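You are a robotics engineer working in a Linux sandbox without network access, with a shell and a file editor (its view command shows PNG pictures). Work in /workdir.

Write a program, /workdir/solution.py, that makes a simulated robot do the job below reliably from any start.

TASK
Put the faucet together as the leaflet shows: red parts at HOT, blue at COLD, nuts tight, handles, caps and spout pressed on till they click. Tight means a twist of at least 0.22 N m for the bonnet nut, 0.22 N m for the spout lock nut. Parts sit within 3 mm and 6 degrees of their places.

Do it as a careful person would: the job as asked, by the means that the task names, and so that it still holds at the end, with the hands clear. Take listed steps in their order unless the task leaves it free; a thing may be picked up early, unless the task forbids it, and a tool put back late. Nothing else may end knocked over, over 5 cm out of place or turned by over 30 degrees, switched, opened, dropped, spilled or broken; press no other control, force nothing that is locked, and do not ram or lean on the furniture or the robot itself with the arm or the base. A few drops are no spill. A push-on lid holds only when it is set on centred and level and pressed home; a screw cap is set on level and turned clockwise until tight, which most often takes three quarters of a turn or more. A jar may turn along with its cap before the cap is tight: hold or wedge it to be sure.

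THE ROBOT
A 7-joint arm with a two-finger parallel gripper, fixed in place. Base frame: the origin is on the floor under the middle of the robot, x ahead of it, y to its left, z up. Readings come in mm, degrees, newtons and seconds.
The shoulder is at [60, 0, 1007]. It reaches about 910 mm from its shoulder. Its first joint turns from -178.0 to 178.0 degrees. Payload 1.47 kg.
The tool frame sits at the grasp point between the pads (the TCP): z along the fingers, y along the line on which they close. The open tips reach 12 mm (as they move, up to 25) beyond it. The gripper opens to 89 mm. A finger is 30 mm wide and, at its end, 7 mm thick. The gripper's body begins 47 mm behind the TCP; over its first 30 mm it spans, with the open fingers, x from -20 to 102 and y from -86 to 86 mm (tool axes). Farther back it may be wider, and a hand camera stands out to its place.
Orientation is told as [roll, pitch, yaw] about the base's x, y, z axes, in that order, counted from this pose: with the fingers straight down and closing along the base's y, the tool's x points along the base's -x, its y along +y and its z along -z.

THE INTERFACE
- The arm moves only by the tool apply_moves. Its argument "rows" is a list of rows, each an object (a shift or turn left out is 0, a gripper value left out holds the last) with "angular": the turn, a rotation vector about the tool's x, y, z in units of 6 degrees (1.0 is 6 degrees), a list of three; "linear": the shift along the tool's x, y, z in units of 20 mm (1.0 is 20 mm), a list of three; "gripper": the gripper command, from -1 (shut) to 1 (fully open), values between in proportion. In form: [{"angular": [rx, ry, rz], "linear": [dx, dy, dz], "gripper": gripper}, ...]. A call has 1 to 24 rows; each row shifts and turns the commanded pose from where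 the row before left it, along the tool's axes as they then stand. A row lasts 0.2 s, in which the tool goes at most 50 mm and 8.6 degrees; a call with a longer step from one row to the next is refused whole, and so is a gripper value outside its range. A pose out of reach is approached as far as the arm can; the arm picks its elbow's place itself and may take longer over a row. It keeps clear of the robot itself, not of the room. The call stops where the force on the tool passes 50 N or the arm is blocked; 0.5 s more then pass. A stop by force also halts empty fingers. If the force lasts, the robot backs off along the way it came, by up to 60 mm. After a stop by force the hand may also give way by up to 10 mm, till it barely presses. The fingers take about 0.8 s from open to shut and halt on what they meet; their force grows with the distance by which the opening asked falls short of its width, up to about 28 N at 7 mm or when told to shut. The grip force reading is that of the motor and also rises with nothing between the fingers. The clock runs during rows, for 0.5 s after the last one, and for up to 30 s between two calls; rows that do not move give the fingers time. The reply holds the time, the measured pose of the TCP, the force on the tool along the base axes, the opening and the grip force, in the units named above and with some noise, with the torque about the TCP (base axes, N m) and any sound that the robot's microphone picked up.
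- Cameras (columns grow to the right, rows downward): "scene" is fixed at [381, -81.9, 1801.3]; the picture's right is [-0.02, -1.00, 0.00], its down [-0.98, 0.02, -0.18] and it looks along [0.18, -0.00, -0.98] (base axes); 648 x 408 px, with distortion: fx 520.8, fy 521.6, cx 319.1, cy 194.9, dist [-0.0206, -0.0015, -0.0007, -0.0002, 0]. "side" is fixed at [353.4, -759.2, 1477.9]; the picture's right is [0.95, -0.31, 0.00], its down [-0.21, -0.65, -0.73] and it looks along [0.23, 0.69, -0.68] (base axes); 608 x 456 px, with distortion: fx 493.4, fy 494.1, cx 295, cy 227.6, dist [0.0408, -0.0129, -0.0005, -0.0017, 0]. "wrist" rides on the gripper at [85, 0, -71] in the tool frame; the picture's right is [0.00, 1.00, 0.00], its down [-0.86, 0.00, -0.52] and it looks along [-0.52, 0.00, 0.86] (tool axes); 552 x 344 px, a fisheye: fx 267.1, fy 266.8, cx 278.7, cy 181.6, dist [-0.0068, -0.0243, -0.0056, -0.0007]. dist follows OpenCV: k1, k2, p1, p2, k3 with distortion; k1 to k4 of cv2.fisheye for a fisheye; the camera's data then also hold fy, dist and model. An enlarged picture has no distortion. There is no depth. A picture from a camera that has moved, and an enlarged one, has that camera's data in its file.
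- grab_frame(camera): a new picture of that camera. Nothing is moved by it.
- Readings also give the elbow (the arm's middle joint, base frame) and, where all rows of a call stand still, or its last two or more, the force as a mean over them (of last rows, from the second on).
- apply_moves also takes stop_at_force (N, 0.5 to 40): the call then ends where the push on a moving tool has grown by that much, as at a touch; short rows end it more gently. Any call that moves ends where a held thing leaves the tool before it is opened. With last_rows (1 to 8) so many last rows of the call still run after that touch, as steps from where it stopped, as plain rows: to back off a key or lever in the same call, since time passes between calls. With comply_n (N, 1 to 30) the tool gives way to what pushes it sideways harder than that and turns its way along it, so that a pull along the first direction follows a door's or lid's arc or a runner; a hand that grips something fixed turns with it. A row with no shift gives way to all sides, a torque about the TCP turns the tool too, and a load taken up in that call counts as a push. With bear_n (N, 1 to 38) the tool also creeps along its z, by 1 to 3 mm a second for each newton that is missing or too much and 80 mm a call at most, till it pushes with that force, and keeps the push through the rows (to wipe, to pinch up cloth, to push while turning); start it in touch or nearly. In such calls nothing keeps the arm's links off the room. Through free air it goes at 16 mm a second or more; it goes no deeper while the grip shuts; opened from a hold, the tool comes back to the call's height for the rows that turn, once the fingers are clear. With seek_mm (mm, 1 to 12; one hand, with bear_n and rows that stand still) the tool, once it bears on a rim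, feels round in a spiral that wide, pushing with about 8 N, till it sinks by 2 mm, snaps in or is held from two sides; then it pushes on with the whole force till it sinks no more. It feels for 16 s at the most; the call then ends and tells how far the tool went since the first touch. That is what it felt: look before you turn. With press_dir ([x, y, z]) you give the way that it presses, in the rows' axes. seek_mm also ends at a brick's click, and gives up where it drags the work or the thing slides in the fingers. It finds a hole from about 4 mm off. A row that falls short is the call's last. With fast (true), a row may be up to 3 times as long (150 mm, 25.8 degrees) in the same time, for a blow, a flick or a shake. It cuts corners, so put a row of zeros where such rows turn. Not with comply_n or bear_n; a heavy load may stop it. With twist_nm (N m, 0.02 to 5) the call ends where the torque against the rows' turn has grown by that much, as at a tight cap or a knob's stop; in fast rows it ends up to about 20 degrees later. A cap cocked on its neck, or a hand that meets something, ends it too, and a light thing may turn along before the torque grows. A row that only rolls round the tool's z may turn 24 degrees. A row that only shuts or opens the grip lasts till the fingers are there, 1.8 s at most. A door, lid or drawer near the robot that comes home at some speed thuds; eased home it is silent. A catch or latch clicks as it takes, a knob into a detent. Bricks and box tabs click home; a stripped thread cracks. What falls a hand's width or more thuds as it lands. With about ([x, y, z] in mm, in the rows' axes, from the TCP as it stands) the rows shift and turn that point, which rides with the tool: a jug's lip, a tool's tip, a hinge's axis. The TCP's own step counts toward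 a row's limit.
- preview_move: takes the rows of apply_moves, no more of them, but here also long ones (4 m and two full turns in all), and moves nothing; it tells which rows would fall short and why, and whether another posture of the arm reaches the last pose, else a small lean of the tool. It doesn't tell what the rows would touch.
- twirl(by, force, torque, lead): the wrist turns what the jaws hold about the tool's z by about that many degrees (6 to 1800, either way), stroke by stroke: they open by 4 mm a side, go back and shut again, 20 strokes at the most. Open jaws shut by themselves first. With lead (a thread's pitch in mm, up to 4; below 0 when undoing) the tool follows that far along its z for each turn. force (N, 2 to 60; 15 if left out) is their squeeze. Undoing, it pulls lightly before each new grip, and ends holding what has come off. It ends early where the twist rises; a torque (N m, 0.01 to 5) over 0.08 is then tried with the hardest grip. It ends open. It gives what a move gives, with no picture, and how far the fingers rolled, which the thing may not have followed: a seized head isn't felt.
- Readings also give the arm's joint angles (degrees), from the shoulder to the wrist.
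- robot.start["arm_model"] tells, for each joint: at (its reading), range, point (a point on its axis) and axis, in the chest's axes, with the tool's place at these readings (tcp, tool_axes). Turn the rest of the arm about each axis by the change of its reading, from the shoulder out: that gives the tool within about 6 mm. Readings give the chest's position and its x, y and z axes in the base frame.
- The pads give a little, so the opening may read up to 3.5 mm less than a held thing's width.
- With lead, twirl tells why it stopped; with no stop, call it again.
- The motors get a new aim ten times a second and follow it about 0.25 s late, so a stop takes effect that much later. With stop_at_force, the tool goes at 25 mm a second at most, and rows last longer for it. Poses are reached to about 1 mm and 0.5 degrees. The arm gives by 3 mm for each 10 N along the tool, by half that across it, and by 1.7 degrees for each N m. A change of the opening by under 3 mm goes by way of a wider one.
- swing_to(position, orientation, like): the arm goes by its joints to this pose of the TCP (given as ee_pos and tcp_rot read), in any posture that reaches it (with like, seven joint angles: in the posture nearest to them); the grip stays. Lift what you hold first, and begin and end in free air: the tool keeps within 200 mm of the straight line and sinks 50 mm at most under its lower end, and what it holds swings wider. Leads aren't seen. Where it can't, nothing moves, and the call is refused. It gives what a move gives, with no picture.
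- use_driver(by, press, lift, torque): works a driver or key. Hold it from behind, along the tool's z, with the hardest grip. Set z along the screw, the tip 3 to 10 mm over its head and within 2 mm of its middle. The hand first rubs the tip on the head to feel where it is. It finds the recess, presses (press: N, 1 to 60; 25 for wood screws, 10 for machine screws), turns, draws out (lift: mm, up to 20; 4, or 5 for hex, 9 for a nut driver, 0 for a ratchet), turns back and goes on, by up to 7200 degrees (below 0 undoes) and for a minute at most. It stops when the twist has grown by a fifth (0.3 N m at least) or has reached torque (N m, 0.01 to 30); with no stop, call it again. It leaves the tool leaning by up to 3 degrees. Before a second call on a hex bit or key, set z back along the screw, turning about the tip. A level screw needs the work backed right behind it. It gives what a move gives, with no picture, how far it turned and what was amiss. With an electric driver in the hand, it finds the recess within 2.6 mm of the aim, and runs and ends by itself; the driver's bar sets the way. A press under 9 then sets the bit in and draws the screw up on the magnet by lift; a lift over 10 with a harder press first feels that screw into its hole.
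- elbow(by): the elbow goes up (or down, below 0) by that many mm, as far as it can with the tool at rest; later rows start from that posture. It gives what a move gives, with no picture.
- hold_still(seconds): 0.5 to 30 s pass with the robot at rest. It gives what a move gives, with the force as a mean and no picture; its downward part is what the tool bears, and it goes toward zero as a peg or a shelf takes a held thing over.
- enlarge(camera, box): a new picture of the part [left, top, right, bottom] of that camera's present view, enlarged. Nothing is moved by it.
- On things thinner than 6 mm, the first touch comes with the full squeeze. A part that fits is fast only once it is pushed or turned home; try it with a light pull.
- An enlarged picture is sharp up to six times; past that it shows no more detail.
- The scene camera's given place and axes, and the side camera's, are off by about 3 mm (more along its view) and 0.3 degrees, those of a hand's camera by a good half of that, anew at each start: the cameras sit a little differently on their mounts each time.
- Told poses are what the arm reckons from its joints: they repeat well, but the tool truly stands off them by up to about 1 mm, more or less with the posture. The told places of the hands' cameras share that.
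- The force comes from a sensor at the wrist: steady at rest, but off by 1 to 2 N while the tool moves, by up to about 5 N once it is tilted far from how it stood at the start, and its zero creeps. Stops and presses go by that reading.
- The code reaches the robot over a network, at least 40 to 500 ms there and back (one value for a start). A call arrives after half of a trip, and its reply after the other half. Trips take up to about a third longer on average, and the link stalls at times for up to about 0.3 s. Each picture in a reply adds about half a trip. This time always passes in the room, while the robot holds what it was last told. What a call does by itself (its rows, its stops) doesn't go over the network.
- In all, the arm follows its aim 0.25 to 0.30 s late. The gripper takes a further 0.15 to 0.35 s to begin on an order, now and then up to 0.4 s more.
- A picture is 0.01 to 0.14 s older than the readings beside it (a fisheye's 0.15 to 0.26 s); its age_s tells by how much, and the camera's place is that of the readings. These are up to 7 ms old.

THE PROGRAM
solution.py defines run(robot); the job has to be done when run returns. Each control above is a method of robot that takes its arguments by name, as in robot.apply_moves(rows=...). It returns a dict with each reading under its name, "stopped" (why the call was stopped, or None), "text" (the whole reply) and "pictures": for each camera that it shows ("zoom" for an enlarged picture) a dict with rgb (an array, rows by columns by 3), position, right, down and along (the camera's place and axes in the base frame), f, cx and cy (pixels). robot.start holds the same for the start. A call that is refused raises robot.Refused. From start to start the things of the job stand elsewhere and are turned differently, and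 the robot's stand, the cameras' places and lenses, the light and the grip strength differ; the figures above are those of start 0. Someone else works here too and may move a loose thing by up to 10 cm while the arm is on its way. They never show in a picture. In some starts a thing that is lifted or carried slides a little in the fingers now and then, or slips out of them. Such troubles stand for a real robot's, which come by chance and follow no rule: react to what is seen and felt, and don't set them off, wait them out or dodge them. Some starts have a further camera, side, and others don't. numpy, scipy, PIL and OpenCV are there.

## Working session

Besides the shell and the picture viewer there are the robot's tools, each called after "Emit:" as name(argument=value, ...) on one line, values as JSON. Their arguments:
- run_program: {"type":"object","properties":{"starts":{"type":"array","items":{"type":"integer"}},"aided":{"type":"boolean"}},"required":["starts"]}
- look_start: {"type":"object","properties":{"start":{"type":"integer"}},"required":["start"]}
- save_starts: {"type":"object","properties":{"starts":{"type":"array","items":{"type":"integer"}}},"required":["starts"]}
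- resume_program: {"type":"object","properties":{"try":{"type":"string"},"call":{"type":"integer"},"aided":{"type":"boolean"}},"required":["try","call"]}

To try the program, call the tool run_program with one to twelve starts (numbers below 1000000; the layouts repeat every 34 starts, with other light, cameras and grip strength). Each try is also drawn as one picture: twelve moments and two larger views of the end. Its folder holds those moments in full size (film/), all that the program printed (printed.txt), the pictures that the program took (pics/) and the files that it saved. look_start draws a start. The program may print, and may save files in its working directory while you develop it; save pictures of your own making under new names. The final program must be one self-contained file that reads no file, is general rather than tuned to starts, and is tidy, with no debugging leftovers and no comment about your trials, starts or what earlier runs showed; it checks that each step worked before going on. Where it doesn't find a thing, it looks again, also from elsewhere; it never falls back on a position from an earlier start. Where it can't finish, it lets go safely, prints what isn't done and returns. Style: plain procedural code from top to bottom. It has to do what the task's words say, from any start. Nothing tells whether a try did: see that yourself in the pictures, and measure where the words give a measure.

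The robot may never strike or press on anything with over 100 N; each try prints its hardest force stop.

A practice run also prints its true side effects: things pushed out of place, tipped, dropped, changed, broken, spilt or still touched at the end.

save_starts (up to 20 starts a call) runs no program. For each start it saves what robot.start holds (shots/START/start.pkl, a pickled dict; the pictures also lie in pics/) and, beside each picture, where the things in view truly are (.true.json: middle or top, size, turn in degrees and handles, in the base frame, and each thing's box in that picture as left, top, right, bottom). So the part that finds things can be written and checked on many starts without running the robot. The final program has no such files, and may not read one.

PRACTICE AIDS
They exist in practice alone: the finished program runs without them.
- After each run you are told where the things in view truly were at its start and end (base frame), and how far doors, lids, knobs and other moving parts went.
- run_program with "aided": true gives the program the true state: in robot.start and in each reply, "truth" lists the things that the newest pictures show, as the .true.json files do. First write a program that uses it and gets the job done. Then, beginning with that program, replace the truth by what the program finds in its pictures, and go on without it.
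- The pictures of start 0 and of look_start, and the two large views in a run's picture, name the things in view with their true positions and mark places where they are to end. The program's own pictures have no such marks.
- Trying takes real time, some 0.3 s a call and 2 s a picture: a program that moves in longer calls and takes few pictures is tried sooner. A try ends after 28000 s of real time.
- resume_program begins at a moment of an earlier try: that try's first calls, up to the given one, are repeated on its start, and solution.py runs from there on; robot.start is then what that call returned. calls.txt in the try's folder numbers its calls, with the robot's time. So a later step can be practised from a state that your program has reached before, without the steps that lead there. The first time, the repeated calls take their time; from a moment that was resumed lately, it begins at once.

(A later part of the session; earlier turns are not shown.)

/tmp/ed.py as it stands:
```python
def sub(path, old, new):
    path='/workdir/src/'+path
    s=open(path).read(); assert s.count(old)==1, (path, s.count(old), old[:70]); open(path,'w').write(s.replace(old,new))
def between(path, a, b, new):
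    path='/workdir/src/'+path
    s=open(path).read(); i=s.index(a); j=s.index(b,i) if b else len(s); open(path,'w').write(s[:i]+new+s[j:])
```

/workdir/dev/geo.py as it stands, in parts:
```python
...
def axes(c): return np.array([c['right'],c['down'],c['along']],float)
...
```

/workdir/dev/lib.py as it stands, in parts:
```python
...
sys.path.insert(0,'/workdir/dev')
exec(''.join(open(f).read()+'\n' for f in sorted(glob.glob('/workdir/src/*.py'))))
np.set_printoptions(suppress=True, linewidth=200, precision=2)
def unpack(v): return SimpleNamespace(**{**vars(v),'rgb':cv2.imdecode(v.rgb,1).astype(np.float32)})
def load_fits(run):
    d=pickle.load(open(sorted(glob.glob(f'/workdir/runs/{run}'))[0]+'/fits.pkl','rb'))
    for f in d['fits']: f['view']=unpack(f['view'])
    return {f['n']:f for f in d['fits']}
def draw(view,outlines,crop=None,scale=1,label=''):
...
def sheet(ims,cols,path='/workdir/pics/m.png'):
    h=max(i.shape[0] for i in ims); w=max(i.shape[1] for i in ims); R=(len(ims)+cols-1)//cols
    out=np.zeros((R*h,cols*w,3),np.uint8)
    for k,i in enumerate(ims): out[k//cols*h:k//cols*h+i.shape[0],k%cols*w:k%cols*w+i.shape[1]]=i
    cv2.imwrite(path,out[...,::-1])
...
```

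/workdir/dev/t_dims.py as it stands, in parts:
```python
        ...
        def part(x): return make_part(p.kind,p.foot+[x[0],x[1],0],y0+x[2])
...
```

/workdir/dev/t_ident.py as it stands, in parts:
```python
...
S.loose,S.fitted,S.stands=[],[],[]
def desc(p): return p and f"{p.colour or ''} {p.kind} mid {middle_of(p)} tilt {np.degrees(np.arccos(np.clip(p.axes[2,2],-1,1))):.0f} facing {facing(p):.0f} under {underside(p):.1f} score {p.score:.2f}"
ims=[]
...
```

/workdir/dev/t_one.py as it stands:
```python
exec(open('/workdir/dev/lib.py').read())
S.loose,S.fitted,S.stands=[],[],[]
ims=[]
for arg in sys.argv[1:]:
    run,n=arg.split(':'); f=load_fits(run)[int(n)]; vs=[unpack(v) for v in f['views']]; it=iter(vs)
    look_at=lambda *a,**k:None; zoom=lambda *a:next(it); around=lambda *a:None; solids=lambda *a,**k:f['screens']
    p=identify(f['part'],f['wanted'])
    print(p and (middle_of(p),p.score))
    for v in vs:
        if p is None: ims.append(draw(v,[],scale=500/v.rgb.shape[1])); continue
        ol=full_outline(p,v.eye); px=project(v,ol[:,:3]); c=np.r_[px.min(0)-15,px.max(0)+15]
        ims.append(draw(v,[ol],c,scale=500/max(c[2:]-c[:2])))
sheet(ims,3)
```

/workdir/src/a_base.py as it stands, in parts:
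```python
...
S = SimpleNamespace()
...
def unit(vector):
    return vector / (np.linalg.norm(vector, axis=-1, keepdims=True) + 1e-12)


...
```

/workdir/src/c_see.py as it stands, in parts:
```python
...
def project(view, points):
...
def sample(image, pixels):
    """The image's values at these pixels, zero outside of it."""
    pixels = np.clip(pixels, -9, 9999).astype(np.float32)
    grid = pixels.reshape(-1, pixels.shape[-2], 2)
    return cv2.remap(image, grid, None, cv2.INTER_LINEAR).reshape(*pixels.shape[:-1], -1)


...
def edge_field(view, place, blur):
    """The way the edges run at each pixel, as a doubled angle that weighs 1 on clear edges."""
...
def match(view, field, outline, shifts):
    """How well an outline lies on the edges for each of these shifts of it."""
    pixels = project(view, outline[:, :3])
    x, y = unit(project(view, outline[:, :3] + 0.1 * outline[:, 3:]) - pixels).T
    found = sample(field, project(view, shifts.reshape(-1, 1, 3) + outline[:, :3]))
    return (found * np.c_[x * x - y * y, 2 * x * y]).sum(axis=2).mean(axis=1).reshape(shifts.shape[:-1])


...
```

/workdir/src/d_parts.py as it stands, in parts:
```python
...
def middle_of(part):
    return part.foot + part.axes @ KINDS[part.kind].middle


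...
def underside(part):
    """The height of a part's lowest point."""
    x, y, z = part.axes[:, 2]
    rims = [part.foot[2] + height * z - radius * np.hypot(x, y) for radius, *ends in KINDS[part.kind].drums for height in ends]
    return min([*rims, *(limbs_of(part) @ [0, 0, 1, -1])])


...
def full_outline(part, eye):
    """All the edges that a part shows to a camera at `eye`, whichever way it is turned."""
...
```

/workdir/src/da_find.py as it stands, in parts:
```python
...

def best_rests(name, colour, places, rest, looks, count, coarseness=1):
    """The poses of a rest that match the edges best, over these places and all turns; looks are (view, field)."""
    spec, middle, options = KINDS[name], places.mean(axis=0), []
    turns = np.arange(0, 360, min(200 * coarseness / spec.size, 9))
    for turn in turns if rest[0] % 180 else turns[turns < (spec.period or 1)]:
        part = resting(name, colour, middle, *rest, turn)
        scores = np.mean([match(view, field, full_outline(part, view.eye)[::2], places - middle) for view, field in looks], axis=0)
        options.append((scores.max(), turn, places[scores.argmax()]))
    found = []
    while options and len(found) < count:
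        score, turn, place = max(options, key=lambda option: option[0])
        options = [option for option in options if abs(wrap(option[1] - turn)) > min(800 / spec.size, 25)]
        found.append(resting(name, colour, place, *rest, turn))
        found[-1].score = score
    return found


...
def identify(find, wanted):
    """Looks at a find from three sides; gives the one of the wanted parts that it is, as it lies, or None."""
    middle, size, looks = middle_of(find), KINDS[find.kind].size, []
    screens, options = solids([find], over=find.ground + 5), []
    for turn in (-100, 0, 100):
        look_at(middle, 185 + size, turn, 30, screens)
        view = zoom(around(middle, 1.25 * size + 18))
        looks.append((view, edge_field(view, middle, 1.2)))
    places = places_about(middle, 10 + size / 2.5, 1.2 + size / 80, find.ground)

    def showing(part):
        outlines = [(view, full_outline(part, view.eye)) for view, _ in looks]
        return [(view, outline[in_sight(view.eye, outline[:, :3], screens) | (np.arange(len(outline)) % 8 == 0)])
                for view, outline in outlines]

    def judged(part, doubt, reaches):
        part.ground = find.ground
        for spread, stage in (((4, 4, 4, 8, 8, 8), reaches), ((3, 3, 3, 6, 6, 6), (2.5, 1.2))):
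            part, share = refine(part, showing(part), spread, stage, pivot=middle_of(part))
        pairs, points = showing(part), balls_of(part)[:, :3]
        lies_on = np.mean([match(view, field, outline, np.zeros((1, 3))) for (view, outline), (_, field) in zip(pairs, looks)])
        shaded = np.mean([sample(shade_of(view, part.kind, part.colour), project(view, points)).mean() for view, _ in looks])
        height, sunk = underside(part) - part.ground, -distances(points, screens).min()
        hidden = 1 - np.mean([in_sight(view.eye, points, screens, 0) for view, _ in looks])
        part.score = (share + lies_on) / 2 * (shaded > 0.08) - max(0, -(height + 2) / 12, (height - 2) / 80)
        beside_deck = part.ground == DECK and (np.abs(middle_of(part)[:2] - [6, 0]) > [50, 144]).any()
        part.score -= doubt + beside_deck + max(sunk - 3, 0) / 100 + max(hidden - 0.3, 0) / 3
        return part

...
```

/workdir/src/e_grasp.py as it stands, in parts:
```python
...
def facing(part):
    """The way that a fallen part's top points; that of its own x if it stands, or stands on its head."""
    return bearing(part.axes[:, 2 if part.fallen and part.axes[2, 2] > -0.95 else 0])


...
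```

```bash
cd /workdir; grep -v -E "seen_on_mate|finds|swing|swung|settle|survey" runs/065_start118/log.txt | sed -E 's/ +/ /g' | cut -c1-200 | head -70
```

```text
 1011 == STEP rod in its hole real 542 calls 8
 1011 pick rod [ 62. 249.6 744. ] pose [ 55.7 247.9 876.6 15. 22. ] side 0 slack 14
 1016 fit 1 look_closely rod at [ 61.7 249.2 744. ] d [-0.3 -0.4 0. ] rot [0. 0. 0.] share 0.84 n 58
 1024 picked open 14.3 grip 28.3 held [-43.9 0. 126.2] j [48.4, 46.5, 14.0, 72.9, -12.6, 40.2, 3.6]
 1032 DROP rod [-63.2 95.5 749.6]
 1034 !! install Trouble the arm was stopped on its way | pose [-69.6 94.3 883.1 3.5 21.9] open 0.0
 1080 identify 5 rod mid [-72.3 50.1 745.6] tilt 88 facing 0 under 740.0 score 0.77 -> rod mid [-64.8 72.8 745.7] tilt 87 facing 81 under 740.0 score 0.53 18s
 1080 == STEP rod in its hole real 592 calls 31
 1080 !! install Trouble there is no room to take the rod | pose [-75.7 77.7 908. 96.9 -12.2] open 88.5
 1112 == STEP rod in its hole real 613 calls 39
 1112 !! install Trouble there is no room to take the rod | pose [ -3. -226.9 1019.1 -25. 18.1] open 88.5
 1134 == STEP rod in its hole real 628 calls 47
 1134 !! install Trouble there is no room to take the rod | pose [ -3.1 -226.4 1019. -25.2 18. ] open 88.5
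 1172 identify 6 rod mid [-72.1 50. 745.6] tilt 88 facing 0 under 740.0 score 0.77 -> None 18s
 1200 identify 7 rod mid [-66.9 84.2 745.6] tilt 88 facing 0 under 740.0 score 0.64 -> rod mid [-58.3 74.1 746.6] tilt 89 facing -104 under 740.0 score 0.49 22s
 1200 == STEP rod in its hole real 684 calls 62
 1200 pick rod [-43.7 133.3 745.6] pose [ -77. 14.9 770.1 -133.8 0. ] side -8 slack 6 rod mid [-58.3 74.1 746.6] tilt 89 facing -104 under 740.0 score 0.49 depth 3 hold (15, 116, 0) next 0
 1222 fit 8 look_closely rod at [-46. 133.8 745.6] d [-2.3 0.5 0. ] rot [-0. -0. 1.7] share 0.80 n 55
 1230 picked open 20.7 grip 27.2 held [-109.2 57.9 24.1] j [62.7, 43.5, -29.1, 94.3, 26.1, 49.2, 109.4]
 1243 set down rod mid [-144.8 129.9 747.1] tilt 89 facing -90 under 740.1 score 0.49 pose [-149.9 67.6 835.4 -119.9 -0.3] j [73.8, 22.8, -32.5, 114.4, 16.9, 47.4, 106.3]
 1255 identify 9 rod mid [-144.8 129.9 747.1] tilt 89 facing -90 under 740.1 score 0.49 -> rod mid [-152.2 129.4 746.7] tilt 87 facing -81 under 740.0 score 0.56 18s
 1255 pick rod [-162.2 189.5 743. ] pose [-141.4 64.5 768.6 99.5 61. ] side -11 slack 8 rod mid [-152.2 129.4 746.7] tilt 87 facing -81 under 740.0 score 0.56 depth 7 hold (15, 116, 0) next None
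 1269 fit 10 look_closely rod at [-162.5 188. 743. ] d [-0.2 -0.5 0. ] rot [-0. -0. 0.1] share 0.75 n 106
 1276 picked open 14.3 grip 27.4 held [ 38.3 0. 123. ] j [20.6, 53.5, 3.7, 83.6, 45.8, 86.1, -142.7]
 1286 fit 11 fitted rod at [ 39.3 0.5 811.7] d [-0.9 1.3 0.6] rot [-0.8 -0.7 1.3] share 0.75 n 91
 1286 fit 12 fitted rod at [ 39.8 -0.6 810.1] d [-0.9 1.3 0.4] rot [-0.8 -0.2 1.4] share 0.86 n 91
 1286 fit 13 fitted rod at [ 39.8 -0.6 810.1] d [ 0.9 1.3 -0.2] rot [-0.8 0.8 1.4] share 0.85 n 91
 1286 fit 14 fitted rod at [ 41.1 -4. 810.7] d [ 1. 1.4 -0.3] rot [-0.9 0.6 1.3] share 0.74 n 91
 1286 fit 15 fitted rod at [ 34.9 9.5 810.8] d [ 0.5 0.2 -0.5] rot [-0.2 0.4 0.5] share 0.68 n 91
 1286 fit 16 measure_mate hole at [ 37.9 0.3 798. ] d [-0.1 0.3 0. ] rot [0. 0. 0.] share 1.00 n 36
 1295 lower 4 gap -0.1 F [0.7 0.1 0.7] xy [38.7 -0.2] 
 1298 == STEP spout on the middle post real 750 calls 90
 1298 pick spout [ 53.1 -250.5 748. ] pose [ 36.6 -249.8 866.1 0. 24. ] side 0 slack 14
 1305 fit 18 look_closely spout at [ 53.1 -250.6 748. ] d [-0. -0.1 -0. ] rot [0. 0. 0.2] share 0.91 n 76
 1312 picked open 20.7 grip 27.8 held [-32.5 0.7 115. ] j [28.1, 60.2, -22.3, 51.3, 37.5, 53.3, -43.8]
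 1321 ease left 0.9 push [ 0.1 -0.4 -2.5]
 1327 DROP spout [ -74.1 -101.6 751.9]
 1329 !! install Trouble the arm was stopped on its way | pose [ -90.5 -100.5 869.8 0.1 23.6] open 0.0
 1399 identify 22 spout mid [-121.5 -110.2 754. ] tilt 92 facing 0 under 740.0 score 0.97 -> spout mid [-135.5 -128.9 753.4] tilt 93 facing 119 under 740.0 score 0.72 26s
 1399 == STEP spout on the middle post real 829 calls 129
 1399 pick spout [ -66.6 -161. 756.9] pose [-107.7 -85.5 772.3 -61. 61. ] side -10 slack 12 spout mid [-135.5 -128.9 753.4] tilt 93 facing 119 under 740.0 score 0.72 depth 5 hold (21, 73, 0) next None
 1422 fit 23 look_closely spout at [ -68.1 -159.9 756.9] d [-0.6 0.2 0. ] rot [ 0. -0. -0.] share 0.79 n 116
 1428 picked open 21.3 grip 27.6 held [28.3 0.7 83. ] j [91.1, 75.4, -52.6, 92.6, 150.1, -21.8, -63.0]
 1443 set down spout mid [-154.8 -190.9 753.7] tilt 92 facing -118 under 740.2 score 0.72 pose [-233.9 -242.6 805.4 61.9 61.1] j [31.9, 96.8, -92.5, 83.7, 131.7, 146.1, -139.5]
 1467 identify 24 spout mid [-154.8 -190.9 753.7] tilt 92 facing -118 under 740.2 score 0.72 -> spout mid [-155.5 -192.3 753.9] tilt 93 facing -119 under 740.0 score 0.71 28s
 1467 pick spout [-164.4 -116.7 757.3] pose [-207.1 -191.3 772. 60.6 61. ] side -10 slack 12 spout mid [-155.5 -192.3 753.9] tilt 93 facing -119 under 740.0 score 0.71 depth 5 hold (21, 73, 0) next No
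 1487 fit 25 look_closely spout at [-164.4 -117.5 757.3] d [0. 0.2 0. ] rot [-0. 0. -0.2] share 0.72 n 116
 1495 picked open 20.7 grip 27.7 held [28.7 0.7 82.8] j [-22.7, 50.8, 21.8, 93.5, 41.4, 70.8, -136.6]
 1507 fit 26 fitted spout at [ -1.3 -1.5 872.4] d [ 1.6 0.3 -0.9] rot [-0.4 1.3 2. ] share 0.71 n 70
 1507 fit 27 fitted spout at [ -2.6 -3.6 872. ] d [ 0.2 0.1 -0.3] rot [-0.7 0.4 0.9] share 0.82 n 71
 1507 fit 28 fitted spout at [ -2. -2.3 871.2] d [ 0.9 0.3 -0.4] rot [-0. 0.7 2.2] share 0.77 n 70
 1507 fit 29 fitted spout at [ -0.8 -0.7 869.6] d [ 0.8 0.3 -0.3] rot [-0.4 0.7 1.5] share 0.74 n 72
 1507 fit 30 fitted spout at [ -1.5 -1.7 870.3] d [-0.1 0.3 -0.2] rot [-1.4 -0.3 0.3] share 0.77 n 74
 1507 fit 31 measure_mate post at [ -0.3 -0.7 798. ] d [-0.3 -0.7 0. ] rot [0. 0. 0.] share 0.96 n 26
 1514 lower 4 gap 2.3 F [-0.4 0. -0.9] xy [0.6 0.2] 
 1517 lower 11 gap 1.2 F [-0.8 0.9 1.4] xy [1.4 1.1] 
 1519 lower 3 gap 1.1 F [-0.1 0.6 -0.4] xy [0.5 0.2] 
 1536 pick spout [ -0.5 -0.1 830.1] pose [-13.9 9.5 948.1 -32.8 24. ] side 0 slack 14
 1540 fit 34 look_closely spout at [ -1. 1. 830.1] d [-0.6 0.1 0. ] rot [ 0. 0. -0.3] share 0.79 n 102
 1546 picked open 20.7 grip 27.7 held [-32.8 0.8 114.7] j [68.0, 27.0, -30.9, 96.5, 2.3, 38.7, 28.6]
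 1552 ease left 0.8 push [-0.3 0.1 -3. ]
 1558 lower 4 gap 2.8 F [ 0.6 0.6 -2.5] xy [-1.1 0. ] 
 1561 ~ ['heard: snap'] F [2.1 1.5 0.9] open 20.7 pose [-14.2 2. 948. -0. 25.2]
 1561 lower 11 gap 2.3 F [2.1 1.5 0.9] xy [5. 0.3] click
 1563 lower 3 gap 2.3 F [0.3 1.3 1.6] xy [5.1 0.4] click
```

```bash
cd /workdir; python3 dev/t_one.py 065_start118:5 065_start118:7 065_start118:9
```

```text
(array([-64.88,  72.7 , 745.57]), np.float64(0.5322873047606532))
(array([-58.3 ,  74.07, 746.85]), np.float64(0.5025093977717485))
(array([-152.23,  129.43,  746.76]), np.float64(0.5461581320277429))
```

View /workdir/pics/m.png

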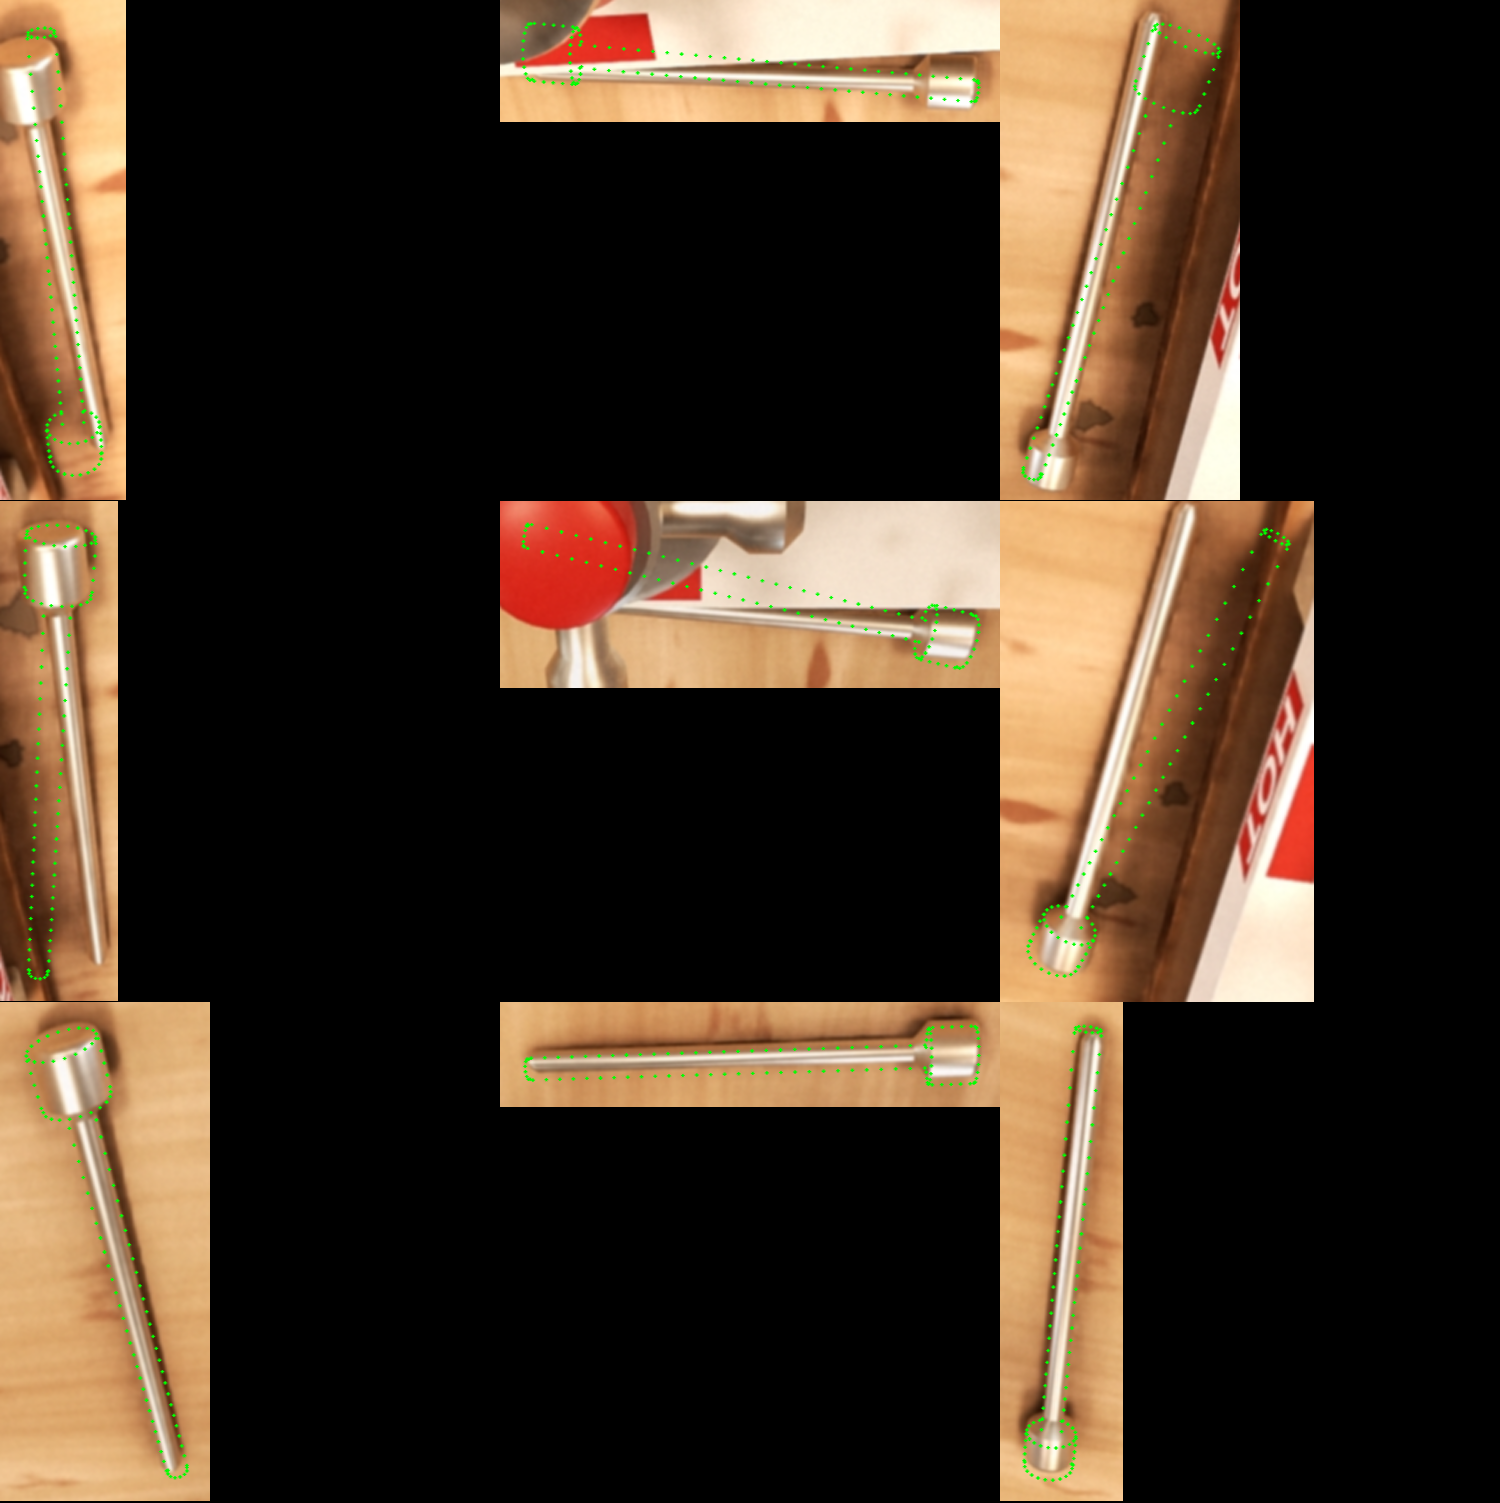

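```bash
cd /workdir; cat > /tmp/e9.py <<'E'
exec(open('/tmp/ed.py').read())
sub('da_find.py','''def best_rests(''','''def gleam_of(view, place):
    """How much whiter than its surroundings each pixel is, from 0 to 1."""
    width = int(16 * view.focus[0] / ((place - view.eye) @ view.axes[2]))
    streaks = cv2.morphologyEx(np.log(view.rgb[..., 2] + 20), cv2.MORPH_TOPHAT, np.ones((width, width), np.uint8))
    return np.clip(streaks / 0.4, 0, 1)


def gleaming(part, view, shifts):
    """A score for each shift of a lying rod, whose sides mirror the ground: how well it lies on a bright streak."""
    if part.kind != "rod":
        return np.zeros(len(shifts))
    across = unit(np.cross(part.axes[:, 2], part.foot - view.eye))
    spots = [(height, 0) for height in range(4, 110, 8)] + list(product((113, 119), (-3.5, 0, 3.5))) + [(7, -5), (7, 5)]
    points = part.foot + np.array(spots) @ [part.axes[:, 2], across]
    return sample(view.gleam, project(view, shifts[:, None] + points))[..., 0] @ np.r_[[0.02] * 20, -0.04, -0.04] - 0.14


def best_rests(''')
sub('da_find.py','''        scores = np.mean([match(view, field, full_outline(part, view.eye)[::2], places - middle) for view, field in looks], axis=0)
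''','''        scores = np.mean([match(view, field, full_outline(part, view.eye)[::2], places - middle)
                          + 2 * gleaming(part, view, places - middle) for view, field in looks], axis=0)
''')
sub('da_find.py','''        looks.append((view, edge_field(view, middle, 1.2)))
''','''        view.gleam = gleam_of(view, middle)
        looks.append((view, edge_field(view, middle, 1.2)))
''')
sub('da_find.py','''        beside_deck = ''','''        part.score += np.mean([gleaming(part, view, np.zeros((1, 3))) for view, _ in looks])
        beside_deck = ''')
E
cp -r src /tmp/src_bak_065; python3 /tmp/e9.py; cat > dev/t_rod.py <<'E'
exec(open('/workdir/dev/lib.py').read().replace("open(f).read()","open(f).read().replace('part.score > 0.47 else','part.score > -9 else')"))
import time
S.loose,S.fitted,S.stands=[],[],[]
def desc(p): return p and f"mid {middle_of(p)} tilt {np.degrees(np.arccos(np.clip(p.axes[2,2],-1,1))):.0f} facing {facing(p):.0f} under {underside(p):.1f} score {p.score:.2f}"
ims=[]
for arg in sys.argv[1:]:
  run,ns=arg.split(':'); F=load_fits(run)
  for n in ([int(x) for x in ns.split(',')] if ns else [n for n in F if F[n]['who']=='identify' and F[n]['part'].kind=='rod' and 'views' in F[n]]):
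    f=F[n]; vs=[unpack(v) for v in f['views']]; it=iter(vs)
    look_at=lambda *a,**k:None; zoom=lambda *a:next(it); around=lambda *a:None; solids=lambda *a,**k:f['screens']
    t=time.time(); p=identify(f['part'],f['wanted']); print(run,n,desc(p),'gl %.2f'%np.mean([gleaming(p,v,np.zeros((1,3))) for v in vs]),'| was',desc(f['seen']),flush=True)
    if p.score>0.4:
      for v in vs:
        ol=full_outline(p,v.eye); px=project(v,ol[:,:3]); c=np.r_[px.min(0)-15,px.max(0)+15]
        ims.append(draw(v,[ol],c,scale=260/max(c[2:]-c[:2]),label=str(n)))
sheet(ims,6)
E
python3 dev/t_rod.py 065_start118: 057_start103:97,117,118,119,120 035_start8: 038_start69: 2>&1 | cut -c1-200
```

```text
065_start118 5 mid [-66.63  74.91 747.06] tilt 86 facing -93 under 740.0 score 0.66 gl 0.24 | was mid [-64.84  72.75 745.68] tilt 87 facing 81 under 740.0 score 0.53
065_start118 6 mid [-66.67  75.01 747.27] tilt 86 facing -93 under 740.0 score 0.68 gl 0.24 | was None
065_start118 7 mid [-66.46  75.04 746.98] tilt 86 facing -93 under 740.0 score 0.65 gl 0.21 | was mid [-58.81  74.16 746.63] tilt 89 facing -102 under 740.0 score 0.49
065_start118 9 mid [-152.26  129.42  746.92] tilt 86 facing -81 under 740.0 score 0.73 gl 0.21 | was mid [-152.41  127.95  746.71] tilt 87 facing -80 under 740.0 score 0.56
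057_start103 97 mid [-71.49 265.24 746.02] tilt 87 facing 84 under 740.0 score 0.87 gl 0.24 | was mid [-73.27 265.2  745.95] tilt 87 facing 83 under 740.0 score 0.63
057_start103 117 mid [ 82.97 213.9  751.77] tilt 88 facing 91 under 746.1 score 0.53 gl 0.10 | was None
057_start103 118 mid [ 55.69  68.01 837.05] tilt 122 facing -79 under 798.0 score 0.40 gl 0.10 | was None
057_start103 119 mid [ 70.15   9.37 747.08] tilt 90 facing -90 under 740.0 score 0.70 gl 0.20 | was None
057_start103 120 mid [ 62.18  36.49 804.38] tilt 87 facing 90 under 798.0 score -0.37 gl 0.17 | was mid [ 63.73  54.59 805.17] tilt 90 facing 90 under 798.0 score 0.51
035_start8 92 mid [-73.26 255.96 748.36] tilt 85 facing 90 under 740.0 score 0.46 gl 0.22 | was mid [-75.03 255.8  746.45] tilt 87 facing 90 under 740.0 score 0.55
038_start69 81 mid [-32.97 -86.18 804.22] tilt 89 facing -64 under 798.0 score 0.39 gl 0.08 | was None
038_start69 82 mid [ 83.57 220.23 752.17] tilt 85 facing 91 under 744.0 score 0.51 gl 0.10 | was None
038_start69 83 mid [  8.24 142.94 806.33] tilt 85 facing 10 under 798.0 score 0.35 gl 0.09 | was None
038_start69 84 mid [ 31.01  77.34 852.81] tilt 31 facing 146 under 798.9 score 0.39 gl 0.09 | was None
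038_start69 85 mid [ 84.18 -49.91 751.05] tilt 89 facing 90 under 744.0 score 0.65 gl 0.13 | was mid [ 84.74 -97.81 748.57] tilt 86 facing 91 under 741.5 score 0.49
038_start69 86 mid [-32.97 -86.64 803.63] tilt 88 facing -67 under 798.0 score 0.39 gl 0.08 | was None
038_start69 87 mid [ 81.56 215.8  751.22] tilt 86 facing 93 under 744.0 score 0.51 gl 0.11 | was None
038_start69 88 mid [-40.04  95.09 804.68] tilt 87 facing 84 under 798.0 score 0.36 gl 0.05 | was None
038_start69 89 mid [-13.14 117.45 853.66] tilt 27 facing -22 under 798.0 score 0.43 gl 0.10 | was None
038_start69 90 mid [ 100.2  -111.88  764.93] tilt 87 facing 94 under 759.0 score 0.25 gl 0.15 | was None
038_start69 91 mid [ 84.58 -51.42 749.79] tilt 86 facing 91 under 742.9 score 0.64 gl 0.15 | was None
038_start69 92 mid [ 83.97  41.57 748.21] tilt 89 facing -90 under 741.8 score 0.71 gl 0.19 | was None
038_start69 93 mid [ -7.79  95.38 855.26] tilt 152 facing -174 under 798.0 score 0.20 gl 0.12 | was None
038_start69 94 mid [-33.66 -90.18 803.82] tilt 88 facing -62 under 798.0 score 0.39 gl 0.09 | was None
038_start69 95 mid [ 85.52 134.67 746.26] tilt 88 facing 88 under 740.2 score 0.58 gl 0.20 | was None
038_start69 96 mid [-49.38  14.05 745.99] tilt 88 facing -75 under 740.5 score 0.35 gl -0.00 | was None
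038_start69 97 mid [-216.15   66.22  745.8 ] tilt 88 facing 169 under 740.2 score 0.19 gl -0.03 | was None
038_start69 98 mid [  -4.66 -119.38  859.  ] tilt 0 facing -0 under 798.0 score 0.32 gl 0.08 | was None
038_start69 102 mid [-34.08 -86.68 805.1 ] tilt 90 facing -63 under 798.0 score 0.40 gl 0.10 | was None
038_start69 103 mid [ 82.77 214.91 751.37] tilt 87 facing 91 under 744.8 score 0.53 gl 0.11 | was None
038_start69 104 mid [-37.46  95.14 804.63] tilt 87 facing -88 under 798.0 score 0.35 gl 0.09 | was None
038_start69 105 mid [-55.61  82.71 746.75] tilt 89 facing -92 under 740.0 score 0.42 gl -0.06 | was mid [-58.56  82.8  746.59] tilt 87 facing 91 under 740.0 score 0.52
```

```bash
cd /workdir; wc -l src/*.py; cat src/da_find.py; cat dev/t_rod.py
```

```text
  160 src/a_base.py
  199 src/b_space.py
  283 src/c_see.py
  187 src/d_parts.py
  308 src/da_find.py
   35 src/db_steps.py
  214 src/e_grasp.py
  491 src/f_handle.py
   40 src/g_run.py
 1917 total
# ---------------------------------------------------------------- finding the parts

def shade_masks(view):
    red, green, blue = np.moveaxis(view.rgb, -1, 0)
    total = red + green + blue + 30
    light = view.rgb.mean(axis=2) / np.percentile(view.rgb.mean(axis=2), 80)
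    pale = (np.ptp(view.rgb, axis=2) < 0.1 * total) & (light > 0.25)
    masks = {"dark": light < 0.4, "lit": light > 0.35, "pale": pale, "not pale": ~pale,
             "gold": green - blue > 0.165 * total, "metal": pale | (green - blue > 0.12 * total),
             "red": (red - 1.5 * green > 0.18 * total) & (green - blue < 0.13 * total), "blue": blue - red > 0.1 * total}
    return {shade: mask.astype(np.float32) for shade, mask in masks.items()}


def nudged(part, shift, turn, pivot):
    """The part turned by a rotation vector about a pivot, and shifted."""
    rotation = Rotation.from_rotvec(turn, degrees=True).as_matrix()
    return moved(part, pivot + shift - rotation @ pivot, rotation)


def refine(part, pairs, spread=None, reaches=(2.5, 1.2), axes=np.eye(3), pivot=None):
    """The part, moved so that its outlines fit their views, and how well they fit.

    `spread` tells how far it may be off along and about the axes; without it, the part rests on a level.
    """
    spread = np.array(spread or (6, 6, 0, 0, 0, 15 if KINDS[part.kind].period or part.fallen else 0))
    freedom = np.eye(6)[spread > 0]
    own = [(view, placed(outline, -part.foot @ part.axes, part.axes.T)) for view, outline in pairs]

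    def fitted(values):
        shift, turn = (values @ freedom).reshape(2, 3) @ axes.T
        return nudged(part, shift, turn, part.foot if pivot is None else pivot)

    def model(values):
        there = fitted(values)
        return [(view, placed(outline, there.foot, there.axes)) for view, outline in own]

    values, share = fit(model, np.zeros(len(freedom)), reaches, freedom @ spread)
    return fitted(values), share


def fit_score(part, view, field):
    return match(view, field, outline_of(part, view.eye), np.zeros((1, 3)))[0]


def spot(view, feet, names):
    """The parts of these kinds that seem to stand at some of these places; each has a score."""
    masks, field = shade_masks(view), edge_field(view, feet.mean(axis=0), 1.2)
    found = []
    for name in names:
        for colour in ("red", "blue") if LOOKS[name][0][0] == "own" else (None,):
            places = feet
            for shade, radius, height in LOOKS[name]:
                if len(places):
                    probes = places[:, None] + circle([0, 0, height], radius, count=8)[:, :3]
                    share = sample(masks[shade.replace("own", str(colour))], project(view, probes)).mean(axis=(1, 2))
                    places = places[share > (0.45 if name == "cartridge" else 0.7)]
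            if not len(places):
                continue
            places, middle = places[:30000], places.mean(axis=0)
            scores = match(view, field, outline_of(make_part(name, middle)), places - middle)
            for _ in range(5):
                if scores.max() < 0.3:
                    break
                foot = places[scores.argmax()]
                scores[np.linalg.norm(places - foot, axis=1) < 15] = 0
                options = [make_part(name, foot, turn, colour) for turn in (range(0, 90, 5) if name == "handle" else [0])]
                part = max(options, key=lambda option: fit_score(option, view, field))
                part, share = refine(part, [(view, outline_of(part, view.eye))])
                part.score = (share + fit_score(part, view, field)) / 2
                found.append(part)
    return found


def gleam_of(view, place):
    """How much whiter than its surroundings each pixel is, from 0 to 1."""
    width = int(16 * view.focus[0] / ((place - view.eye) @ view.axes[2]))
    streaks = cv2.morphologyEx(np.log(view.rgb[..., 2] + 20), cv2.MORPH_TOPHAT, np.ones((width, width), np.uint8))
    return np.clip(streaks / 0.4, 0, 1)


def gleaming(part, view, shifts):
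    """A score for each shift of a lying rod, whose sides mirror the ground: how well it lies on a bright streak."""
    if part.kind != "rod":
        return np.zeros(len(shifts))
    across = unit(np.cross(part.axes[:, 2], part.foot - view.eye))
    spots = [(height, 0) for height in range(4, 110, 8)] + list(product((113, 119), (-3.5, 0, 3.5))) + [(7, -5), (7, 5)]
    points = part.foot + np.array(spots) @ [part.axes[:, 2], across]
    return sample(view.gleam, project(view, shifts[:, None] + points))[..., 0] @ np.r_[[0.02] * 20, -0.04, -0.04] - 0.14


def best_rests(name, colour, places, rest, looks, count, coarseness=1):
    """The poses of a rest that match the edges best, over these places and all turns; looks are (view, field)."""
    spec, middle, options = KINDS[name], places.mean(axis=0), []
    turns = np.arange(0, 360, min(200 * coarseness / spec.size, 9))
    for turn in turns if rest[0] % 180 else turns[turns < (spec.period or 1)]:
        part = resting(name, colour, middle, *rest, turn)
        scores = np.mean([match(view, field, full_outline(part, view.eye)[::2], places - middle)
                          + 2 * gleaming(part, view, places - middle) for view, field in looks], axis=0)
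        options.append((scores.max(), turn, places[scores.argmax()]))
    found = []
    while options and len(found) < count:
        score, turn, place = max(options, key=lambda option: option[0])
        options = [option for option in options if abs(wrap(option[1] - turn)) > min(800 / spec.size, 25)]
        found.append(resting(name, colour, place, *rest, turn))
        found[-1].score = score
    return found


def novelty(view, places):
    """How unlike both the bare ground and the first looks at the table each of these places is, from 0 to 1."""
    points = places + 9 * UP

    def colours(look):
        pixels = project(look, points)
        return np.log(sample(cv2.GaussianBlur(look.rgb, (0, 0), 1.5), pixels[:, None])[:, 0] + 20), in_picture(look, pixels)

    now, shown = colours(view)
    misses = [now - np.where(places[:, 2:] == DECK, now.max(axis=0) - 0.15, np.median(now[shown], axis=0))]
    for first in sorted(S.backdrop, key=lambda first: np.linalg.norm(first.eye - view.eye))[:2]:
        then, both = colours(first)
        if (both & shown).any():
            misses.append(np.where(both[:, None], now - then - np.median((now - then)[both & shown], axis=0), misses[0]))
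    unlike = np.hypot(4.3 * np.std(misses, axis=2), 0.8 * np.mean(misses, axis=2)).min(axis=0)
    weights = np.clip((unlike - 0.35) / 0.6, 0, 1) * shown * (places[:, 0] > -250) * (np.abs(places[:, 1]) < 330)
    if weights.any():
        weights[weights > 0] *= in_sight(view.eye, points[weights > 0], solids(), 4)
    return weights


def spot_fallen(view, places, name, colour):
    """Guesses at where a part has fallen: the patches, among these places, that show something new."""
    weights, reach, found = novelty(view, places), KINDS[name].size + 8, []
    places, weights = places[weights > 0], weights[weights > 0]
    while weights.sum() > 10 and len(found) < 3:
        seeds = places[weights > weights.max() / 2][::5]
        place = max(seeds, key=lambda seed: weights[np.linalg.norm(places - seed, axis=1) < 0.7 * reach].sum())
        for _ in range(3):
            near = (np.linalg.norm(places - place, axis=1) < reach) & (places[:, 2] == place[2])
            place = np.r_[np.average(places[near, :2], axis=0, weights=weights[near] + 1e-6), place[2]]
        found.append(resting(name, colour, place, *KINDS[name].rests[1], 0))
        found[-1].score = weights[near].sum() / (weights[near].sum() + 20)
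        weights = weights * ~near
    return found


def shade_of(view, name, colour):
    return shade_masks(view)[KINDS[name].shade.replace("own", str(colour))]


def identify(find, wanted):
    """Looks at a find from three sides; gives the one of the wanted parts that it is, as it lies, or None."""
    middle, size, looks = middle_of(find), KINDS[find.kind].size, []
    screens, options = solids([find], over=find.ground + 5), []
    for turn in (-100, 0, 100):
        look_at(middle, 185 + size, turn, 30, screens)
        view = zoom(around(middle, 1.25 * size + 18))
        view.gleam = gleam_of(view, middle)
        looks.append((view, edge_field(view, middle, 1.2)))
    places = places_about(middle, 10 + size / 2.5, 1.2 + size / 80, find.ground)

    def showing(part):
        outlines = [(view, full_outline(part, view.eye)) for view, _ in looks]
        return [(view, outline[in_sight(view.eye, outline[:, :3], screens) | (np.arange(len(outline)) % 8 == 0)])
                for view, outline in outlines]

    def judged(part, doubt, reaches):
        part.ground = find.ground
        for spread, stage in (((4, 4, 4, 8, 8, 8), reaches), ((3, 3, 3, 6, 6, 6), (2.5, 1.2))):
            part, share = refine(part, showing(part), spread, stage, pivot=middle_of(part))
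        pairs, points = showing(part), balls_of(part)[:, :3]
        lies_on = np.mean([match(view, field, outline, np.zeros((1, 3))) for (view, outline), (_, field) in zip(pairs, looks)])
        shaded = np.mean([sample(shade_of(view, part.kind, part.colour), project(view, points)).mean() for view, _ in looks])
        height, sunk = underside(part) - part.ground, -distances(points, screens).min()
        hidden = 1 - np.mean([in_sight(view.eye, points, screens, 0) for view, _ in looks])
        part.score = (share + lies_on) / 2 * (shaded > 0.08) - max(0, -(height + 2) / 12, (height - 2) / 80)
        part.score += np.mean([gleaming(part, view, np.zeros((1, 3))) for view, _ in looks])
        beside_deck = part.ground == DECK and (np.abs(middle_of(part)[:2] - [6, 0]) > [50, 144]).any()
        part.score -= doubt + beside_deck + max(sunk - 3, 0) / 100 + max(hidden - 0.3, 0) / 3
        return part

    for name, colour in [item for item in wanted if item[0] == find.kind or item[0] in LOOKS]:
        for rest, raised in [(rest, 0) for rest in KINDS[name].rests] + PROPPED * (name in LOOKS):
            guesses = best_rests(name, colour, places + raised * UP, rest, looks, 2 if name in LOOKS else 4)
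            options += [judged(guess, 0.06 * ((rest, raised) in PROPPED), (4, 2.5)) for guess in guesses]
    if find.kind in LEANING and find.fallen and max(option.score for option in options) < 0.56:
        blurred = [(view, edge_field(view, middle, 2.5)) for view, _ in looks]
        places = places_about(middle, size, 4, find.ground)
        guesses = [best_rests(find.kind, None, places, rest, blurred, 1, 3)[0] for rest in LEANING[find.kind]]
        for guess in sorted(guesses, key=lambda guess: -guess.score)[:3]:
            guess = judged(guess, 0, (9, 6, 4))
            rolled = [nudged(guess, 0, roll * guess.axes[:, 2], guess.foot) for roll in range(-42, 43, 6)]
            options.append(judged(max(rolled, key=lambda part: sum(fit_score(part, *look) for look in blurred)), 0.06, (4, 2.5)))
    part = max(options, key=lambda option: option.score)
    part.fallen = part.axes[2, 2] < 0.985
    part.foot[2] += max(part.ground - underside(part), 0)
    if not part.fallen and underside(part) < part.ground + 2:
        part.foot[2], part.axes = part.ground, about("z", bearing(part.axes[:, 0]))
    return part if part.score > 0.47 else None


def places_about(middle, span, step=2.0, height=TABLE):
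    return level_grid(*[np.arange(-span, span, step) + at for at in middle[:2]], height).reshape(-1, 3)


def free_places(middle, span):
    """Places about a middle at which no known thing stands: on the table, on the deck and in the rack."""
    on_deck = level_grid(np.arange(-42, 55, 2.0), np.arange(-142, 143, 2.0), DECK).reshape(-1, 3)
    feet = np.vstack([places_about(middle, span), on_deck])
    feet = feet[(feet[:, 0] > -275) & (np.abs(feet[:, 1]) < 350)]
    feet = np.vstack([feet[distances(feet + 6 * UP, solids()) > 5], S.rack_holes])
    return feet[np.abs(feet - middle)[:, :2].max(axis=1) < span]


def stand_outlines(part, eye):
    """The edges of the lift rod and of its rack, or of the spout and of its peg."""
    if part.kind == "spout":
        lines = tube(spout_curve(np.linspace(20, 160, 24)), 10, (eye - part.foot) @ part.axes), circle([0, 0, 0], 23.9, -125, 125, 40)
    else:
        corners = np.array([(18.5, -22, 18), (-128, -22, 18), (-128, 22, 18), (18.5, 22, 18)])
        rack = [line(a, b) for a, b in zip(corners, corners[1:])] + [circle([x, 0, 18], 9.3, count=20) for x in (-50, -105)]
        lines = circle([0, 0, 122], 6.7, count=30), np.vstack(rack)
    return [placed(outline, part.foot, part.axes) for outline in lines]


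def find_stands(sights):
    """Finds the lift rod in its rack and the spout on its peg."""
    found = []
    for name, height in (("rod", 744), ("spout", 748)):
        options = []
        for middle, view in sights:
            feet, part = places_about(middle, 140, 2.0, height), make_part(name, [*middle[:2], height])
            field = edge_field(view, middle, 1.5)
            scores = np.min([match(view, field, outline, feet - part.foot) for outline in stand_outlines(part, view.eye)], axis=0)
            options.append((scores.max(), feet[scores.argmax()], view))
        score, foot, view = max(options, key=lambda option: option[0])
        if score < 0.54:
            return False
        part = make_part(name, foot)
        found.append(refine(part, [(view, np.vstack(stand_outlines(part, view.eye)))])[0])
    rod, spout = found
    x, y, _ = rod.foot
    S.stands = [block(x - 130, x + 19, y - 22.5, y + 22.5, 763), block(x - 17, x + 18, y - 17, y + 17, 791),
                column(spout.foot, 24, 748), column(spout.foot, 9, 771)]
    S.rack_holes, S.loose = rod.foot + [[-50, 0, 0], [-105, 0, 0]], found
    S.homes = {part.kind: part.foot for part in found}
    return True


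def missing():
    """The kind and colour of each part that is neither fitted nor found."""
    wanted = Counter((step.kind, step.colour) for step in STEPS[len(S.fitted):])
    return sorted(wanted - Counter((part.kind, part.colour) for part in S.loose))


def at_home(part):
    """Whether a part is the lift rod in its rack or the spout on its peg."""
    return np.linalg.norm(part.foot - S.homes.get(part.kind, 0)) < 6


def still_there(part, sights):
    """Whether a part that was found before is seen as it was."""
    for middle, view in sights:
        if np.linalg.norm(part.foot - middle) < 230 and in_picture(view, project(view, part.foot)):
            seen, share = refine(part, [(view, outline_of(part, view.eye))])
            if share > 0.65 and np.linalg.norm(seen.foot - part.foot) < 3.5:
                return True
    return False


def take_in(finds, trusted, passed_over):
    """Adds the best finds to the loose parts: as they are if they are trusted, else as a close look shows them."""
    def apart(find, other):
        least = max(KINDS[find.kind].radius + KINDS[other.kind].radius - (9 if trusted else 20), 8)
        return np.linalg.norm((middle_of(find) - middle_of(other))[:2]) > least

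    for find in sorted(finds, key=lambda find: -find.score):
        others = passed_over + [part for part in S.loose if part.kind in LOOKS]
        if find.score > (0.4 if find.fallen else 0.55) and (find.kind, find.colour) in missing() \
                and len(passed_over) < 8 and all(apart(find, other) for other in others):
            part = find if trusted else identify(find, missing())
            (S.loose if part else passed_over).append(part or find)


def survey():
    """Looks the table over from above till all the parts are found, also from other sides and as fallen over."""
    rounds = (((60, 250), (-150, 215), (-150, 0), (-150, -215), (50, -250)),
              ((170, -280), (-60, -270), (-220, -110), (-40, 0), (-220, 110), (-60, 270), (170, 280)))
    before, sights = S.loose, []
    for middles in rounds:
        for x, y in middles:
            middle = np.array([x, y, TABLE + 20])
            look_at(middle, 350)
            sights.append((middle, zoom(around(middle, 150))))
        S.backdrop = S.backdrop or [view for _, view in sights]
        if not (S.stands or find_stands(sights)):
            continue
        if before and middles is rounds[0]:
            S.loose = [part for part in before if part.sure and (at_home(part) or still_there(part, sights))]
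        names, passed_over = sorted({name for name, _ in missing() if name in LOOKS}), []
        take_in([find for middle, view in sights for find in spot(view, free_places(middle, 190), names)], not before, passed_over)
        if before or middles is rounds[1]:
            finds = [find for item in missing() for middle, view in sights for find in spot_fallen(view, free_places(middle, 190), *item)]
            take_in(finds + before + [make_part(name, foot) for name, foot in S.homes.items()], False, passed_over)
        if not missing():
            return
        sights = []
    if not S.stands:
        raise Trouble("the lift rod or the spout was not found")
exec(open('/workdir/dev/lib.py').read().replace("open(f).read()","open(f).read().replace('part.score > 0.47 else','part.score > -9 else')"))
import time
S.loose,S.fitted,S.stands=[],[],[]
def desc(p): return p and f"mid {middle_of(p)} tilt {np.degrees(np.arccos(np.clip(p.axes[2,2],-1,1))):.0f} facing {facing(p):.0f} under {underside(p):.1f} score {p.score:.2f}"
ims=[]
for arg in sys.argv[1:]:
  run,ns=arg.split(':'); F=load_fits(run)
  for n in ([int(x) for x in ns.split(',')] if ns else [n for n in F if F[n]['who']=='identify' and F[n]['part'].kind=='rod' and 'views' in F[n]]):
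    f=F[n]; vs=[unpack(v) for v in f['views']]; it=iter(vs)
    look_at=lambda *a,**k:None; zoom=lambda *a:next(it); around=lambda *a:None; solids=lambda *a,**k:f['screens']
    t=time.time(); p=identify(f['part'],f['wanted']); print(run,n,desc(p),'gl %.2f'%np.mean([gleaming(p,v,np.zeros((1,3))) for v in vs]),'| was',desc(f['seen']),flush=True)
    if p.score>0.4:
      for v in vs:
        ol=full_outline(p,v.eye); px=project(v,ol[:,:3]); c=np.r_[px.min(0)-15,px.max(0)+15]
        ims.append(draw(v,[ol],c,scale=260/max(c[2:]-c[:2]),label=str(n)))
sheet(ims,6)
```

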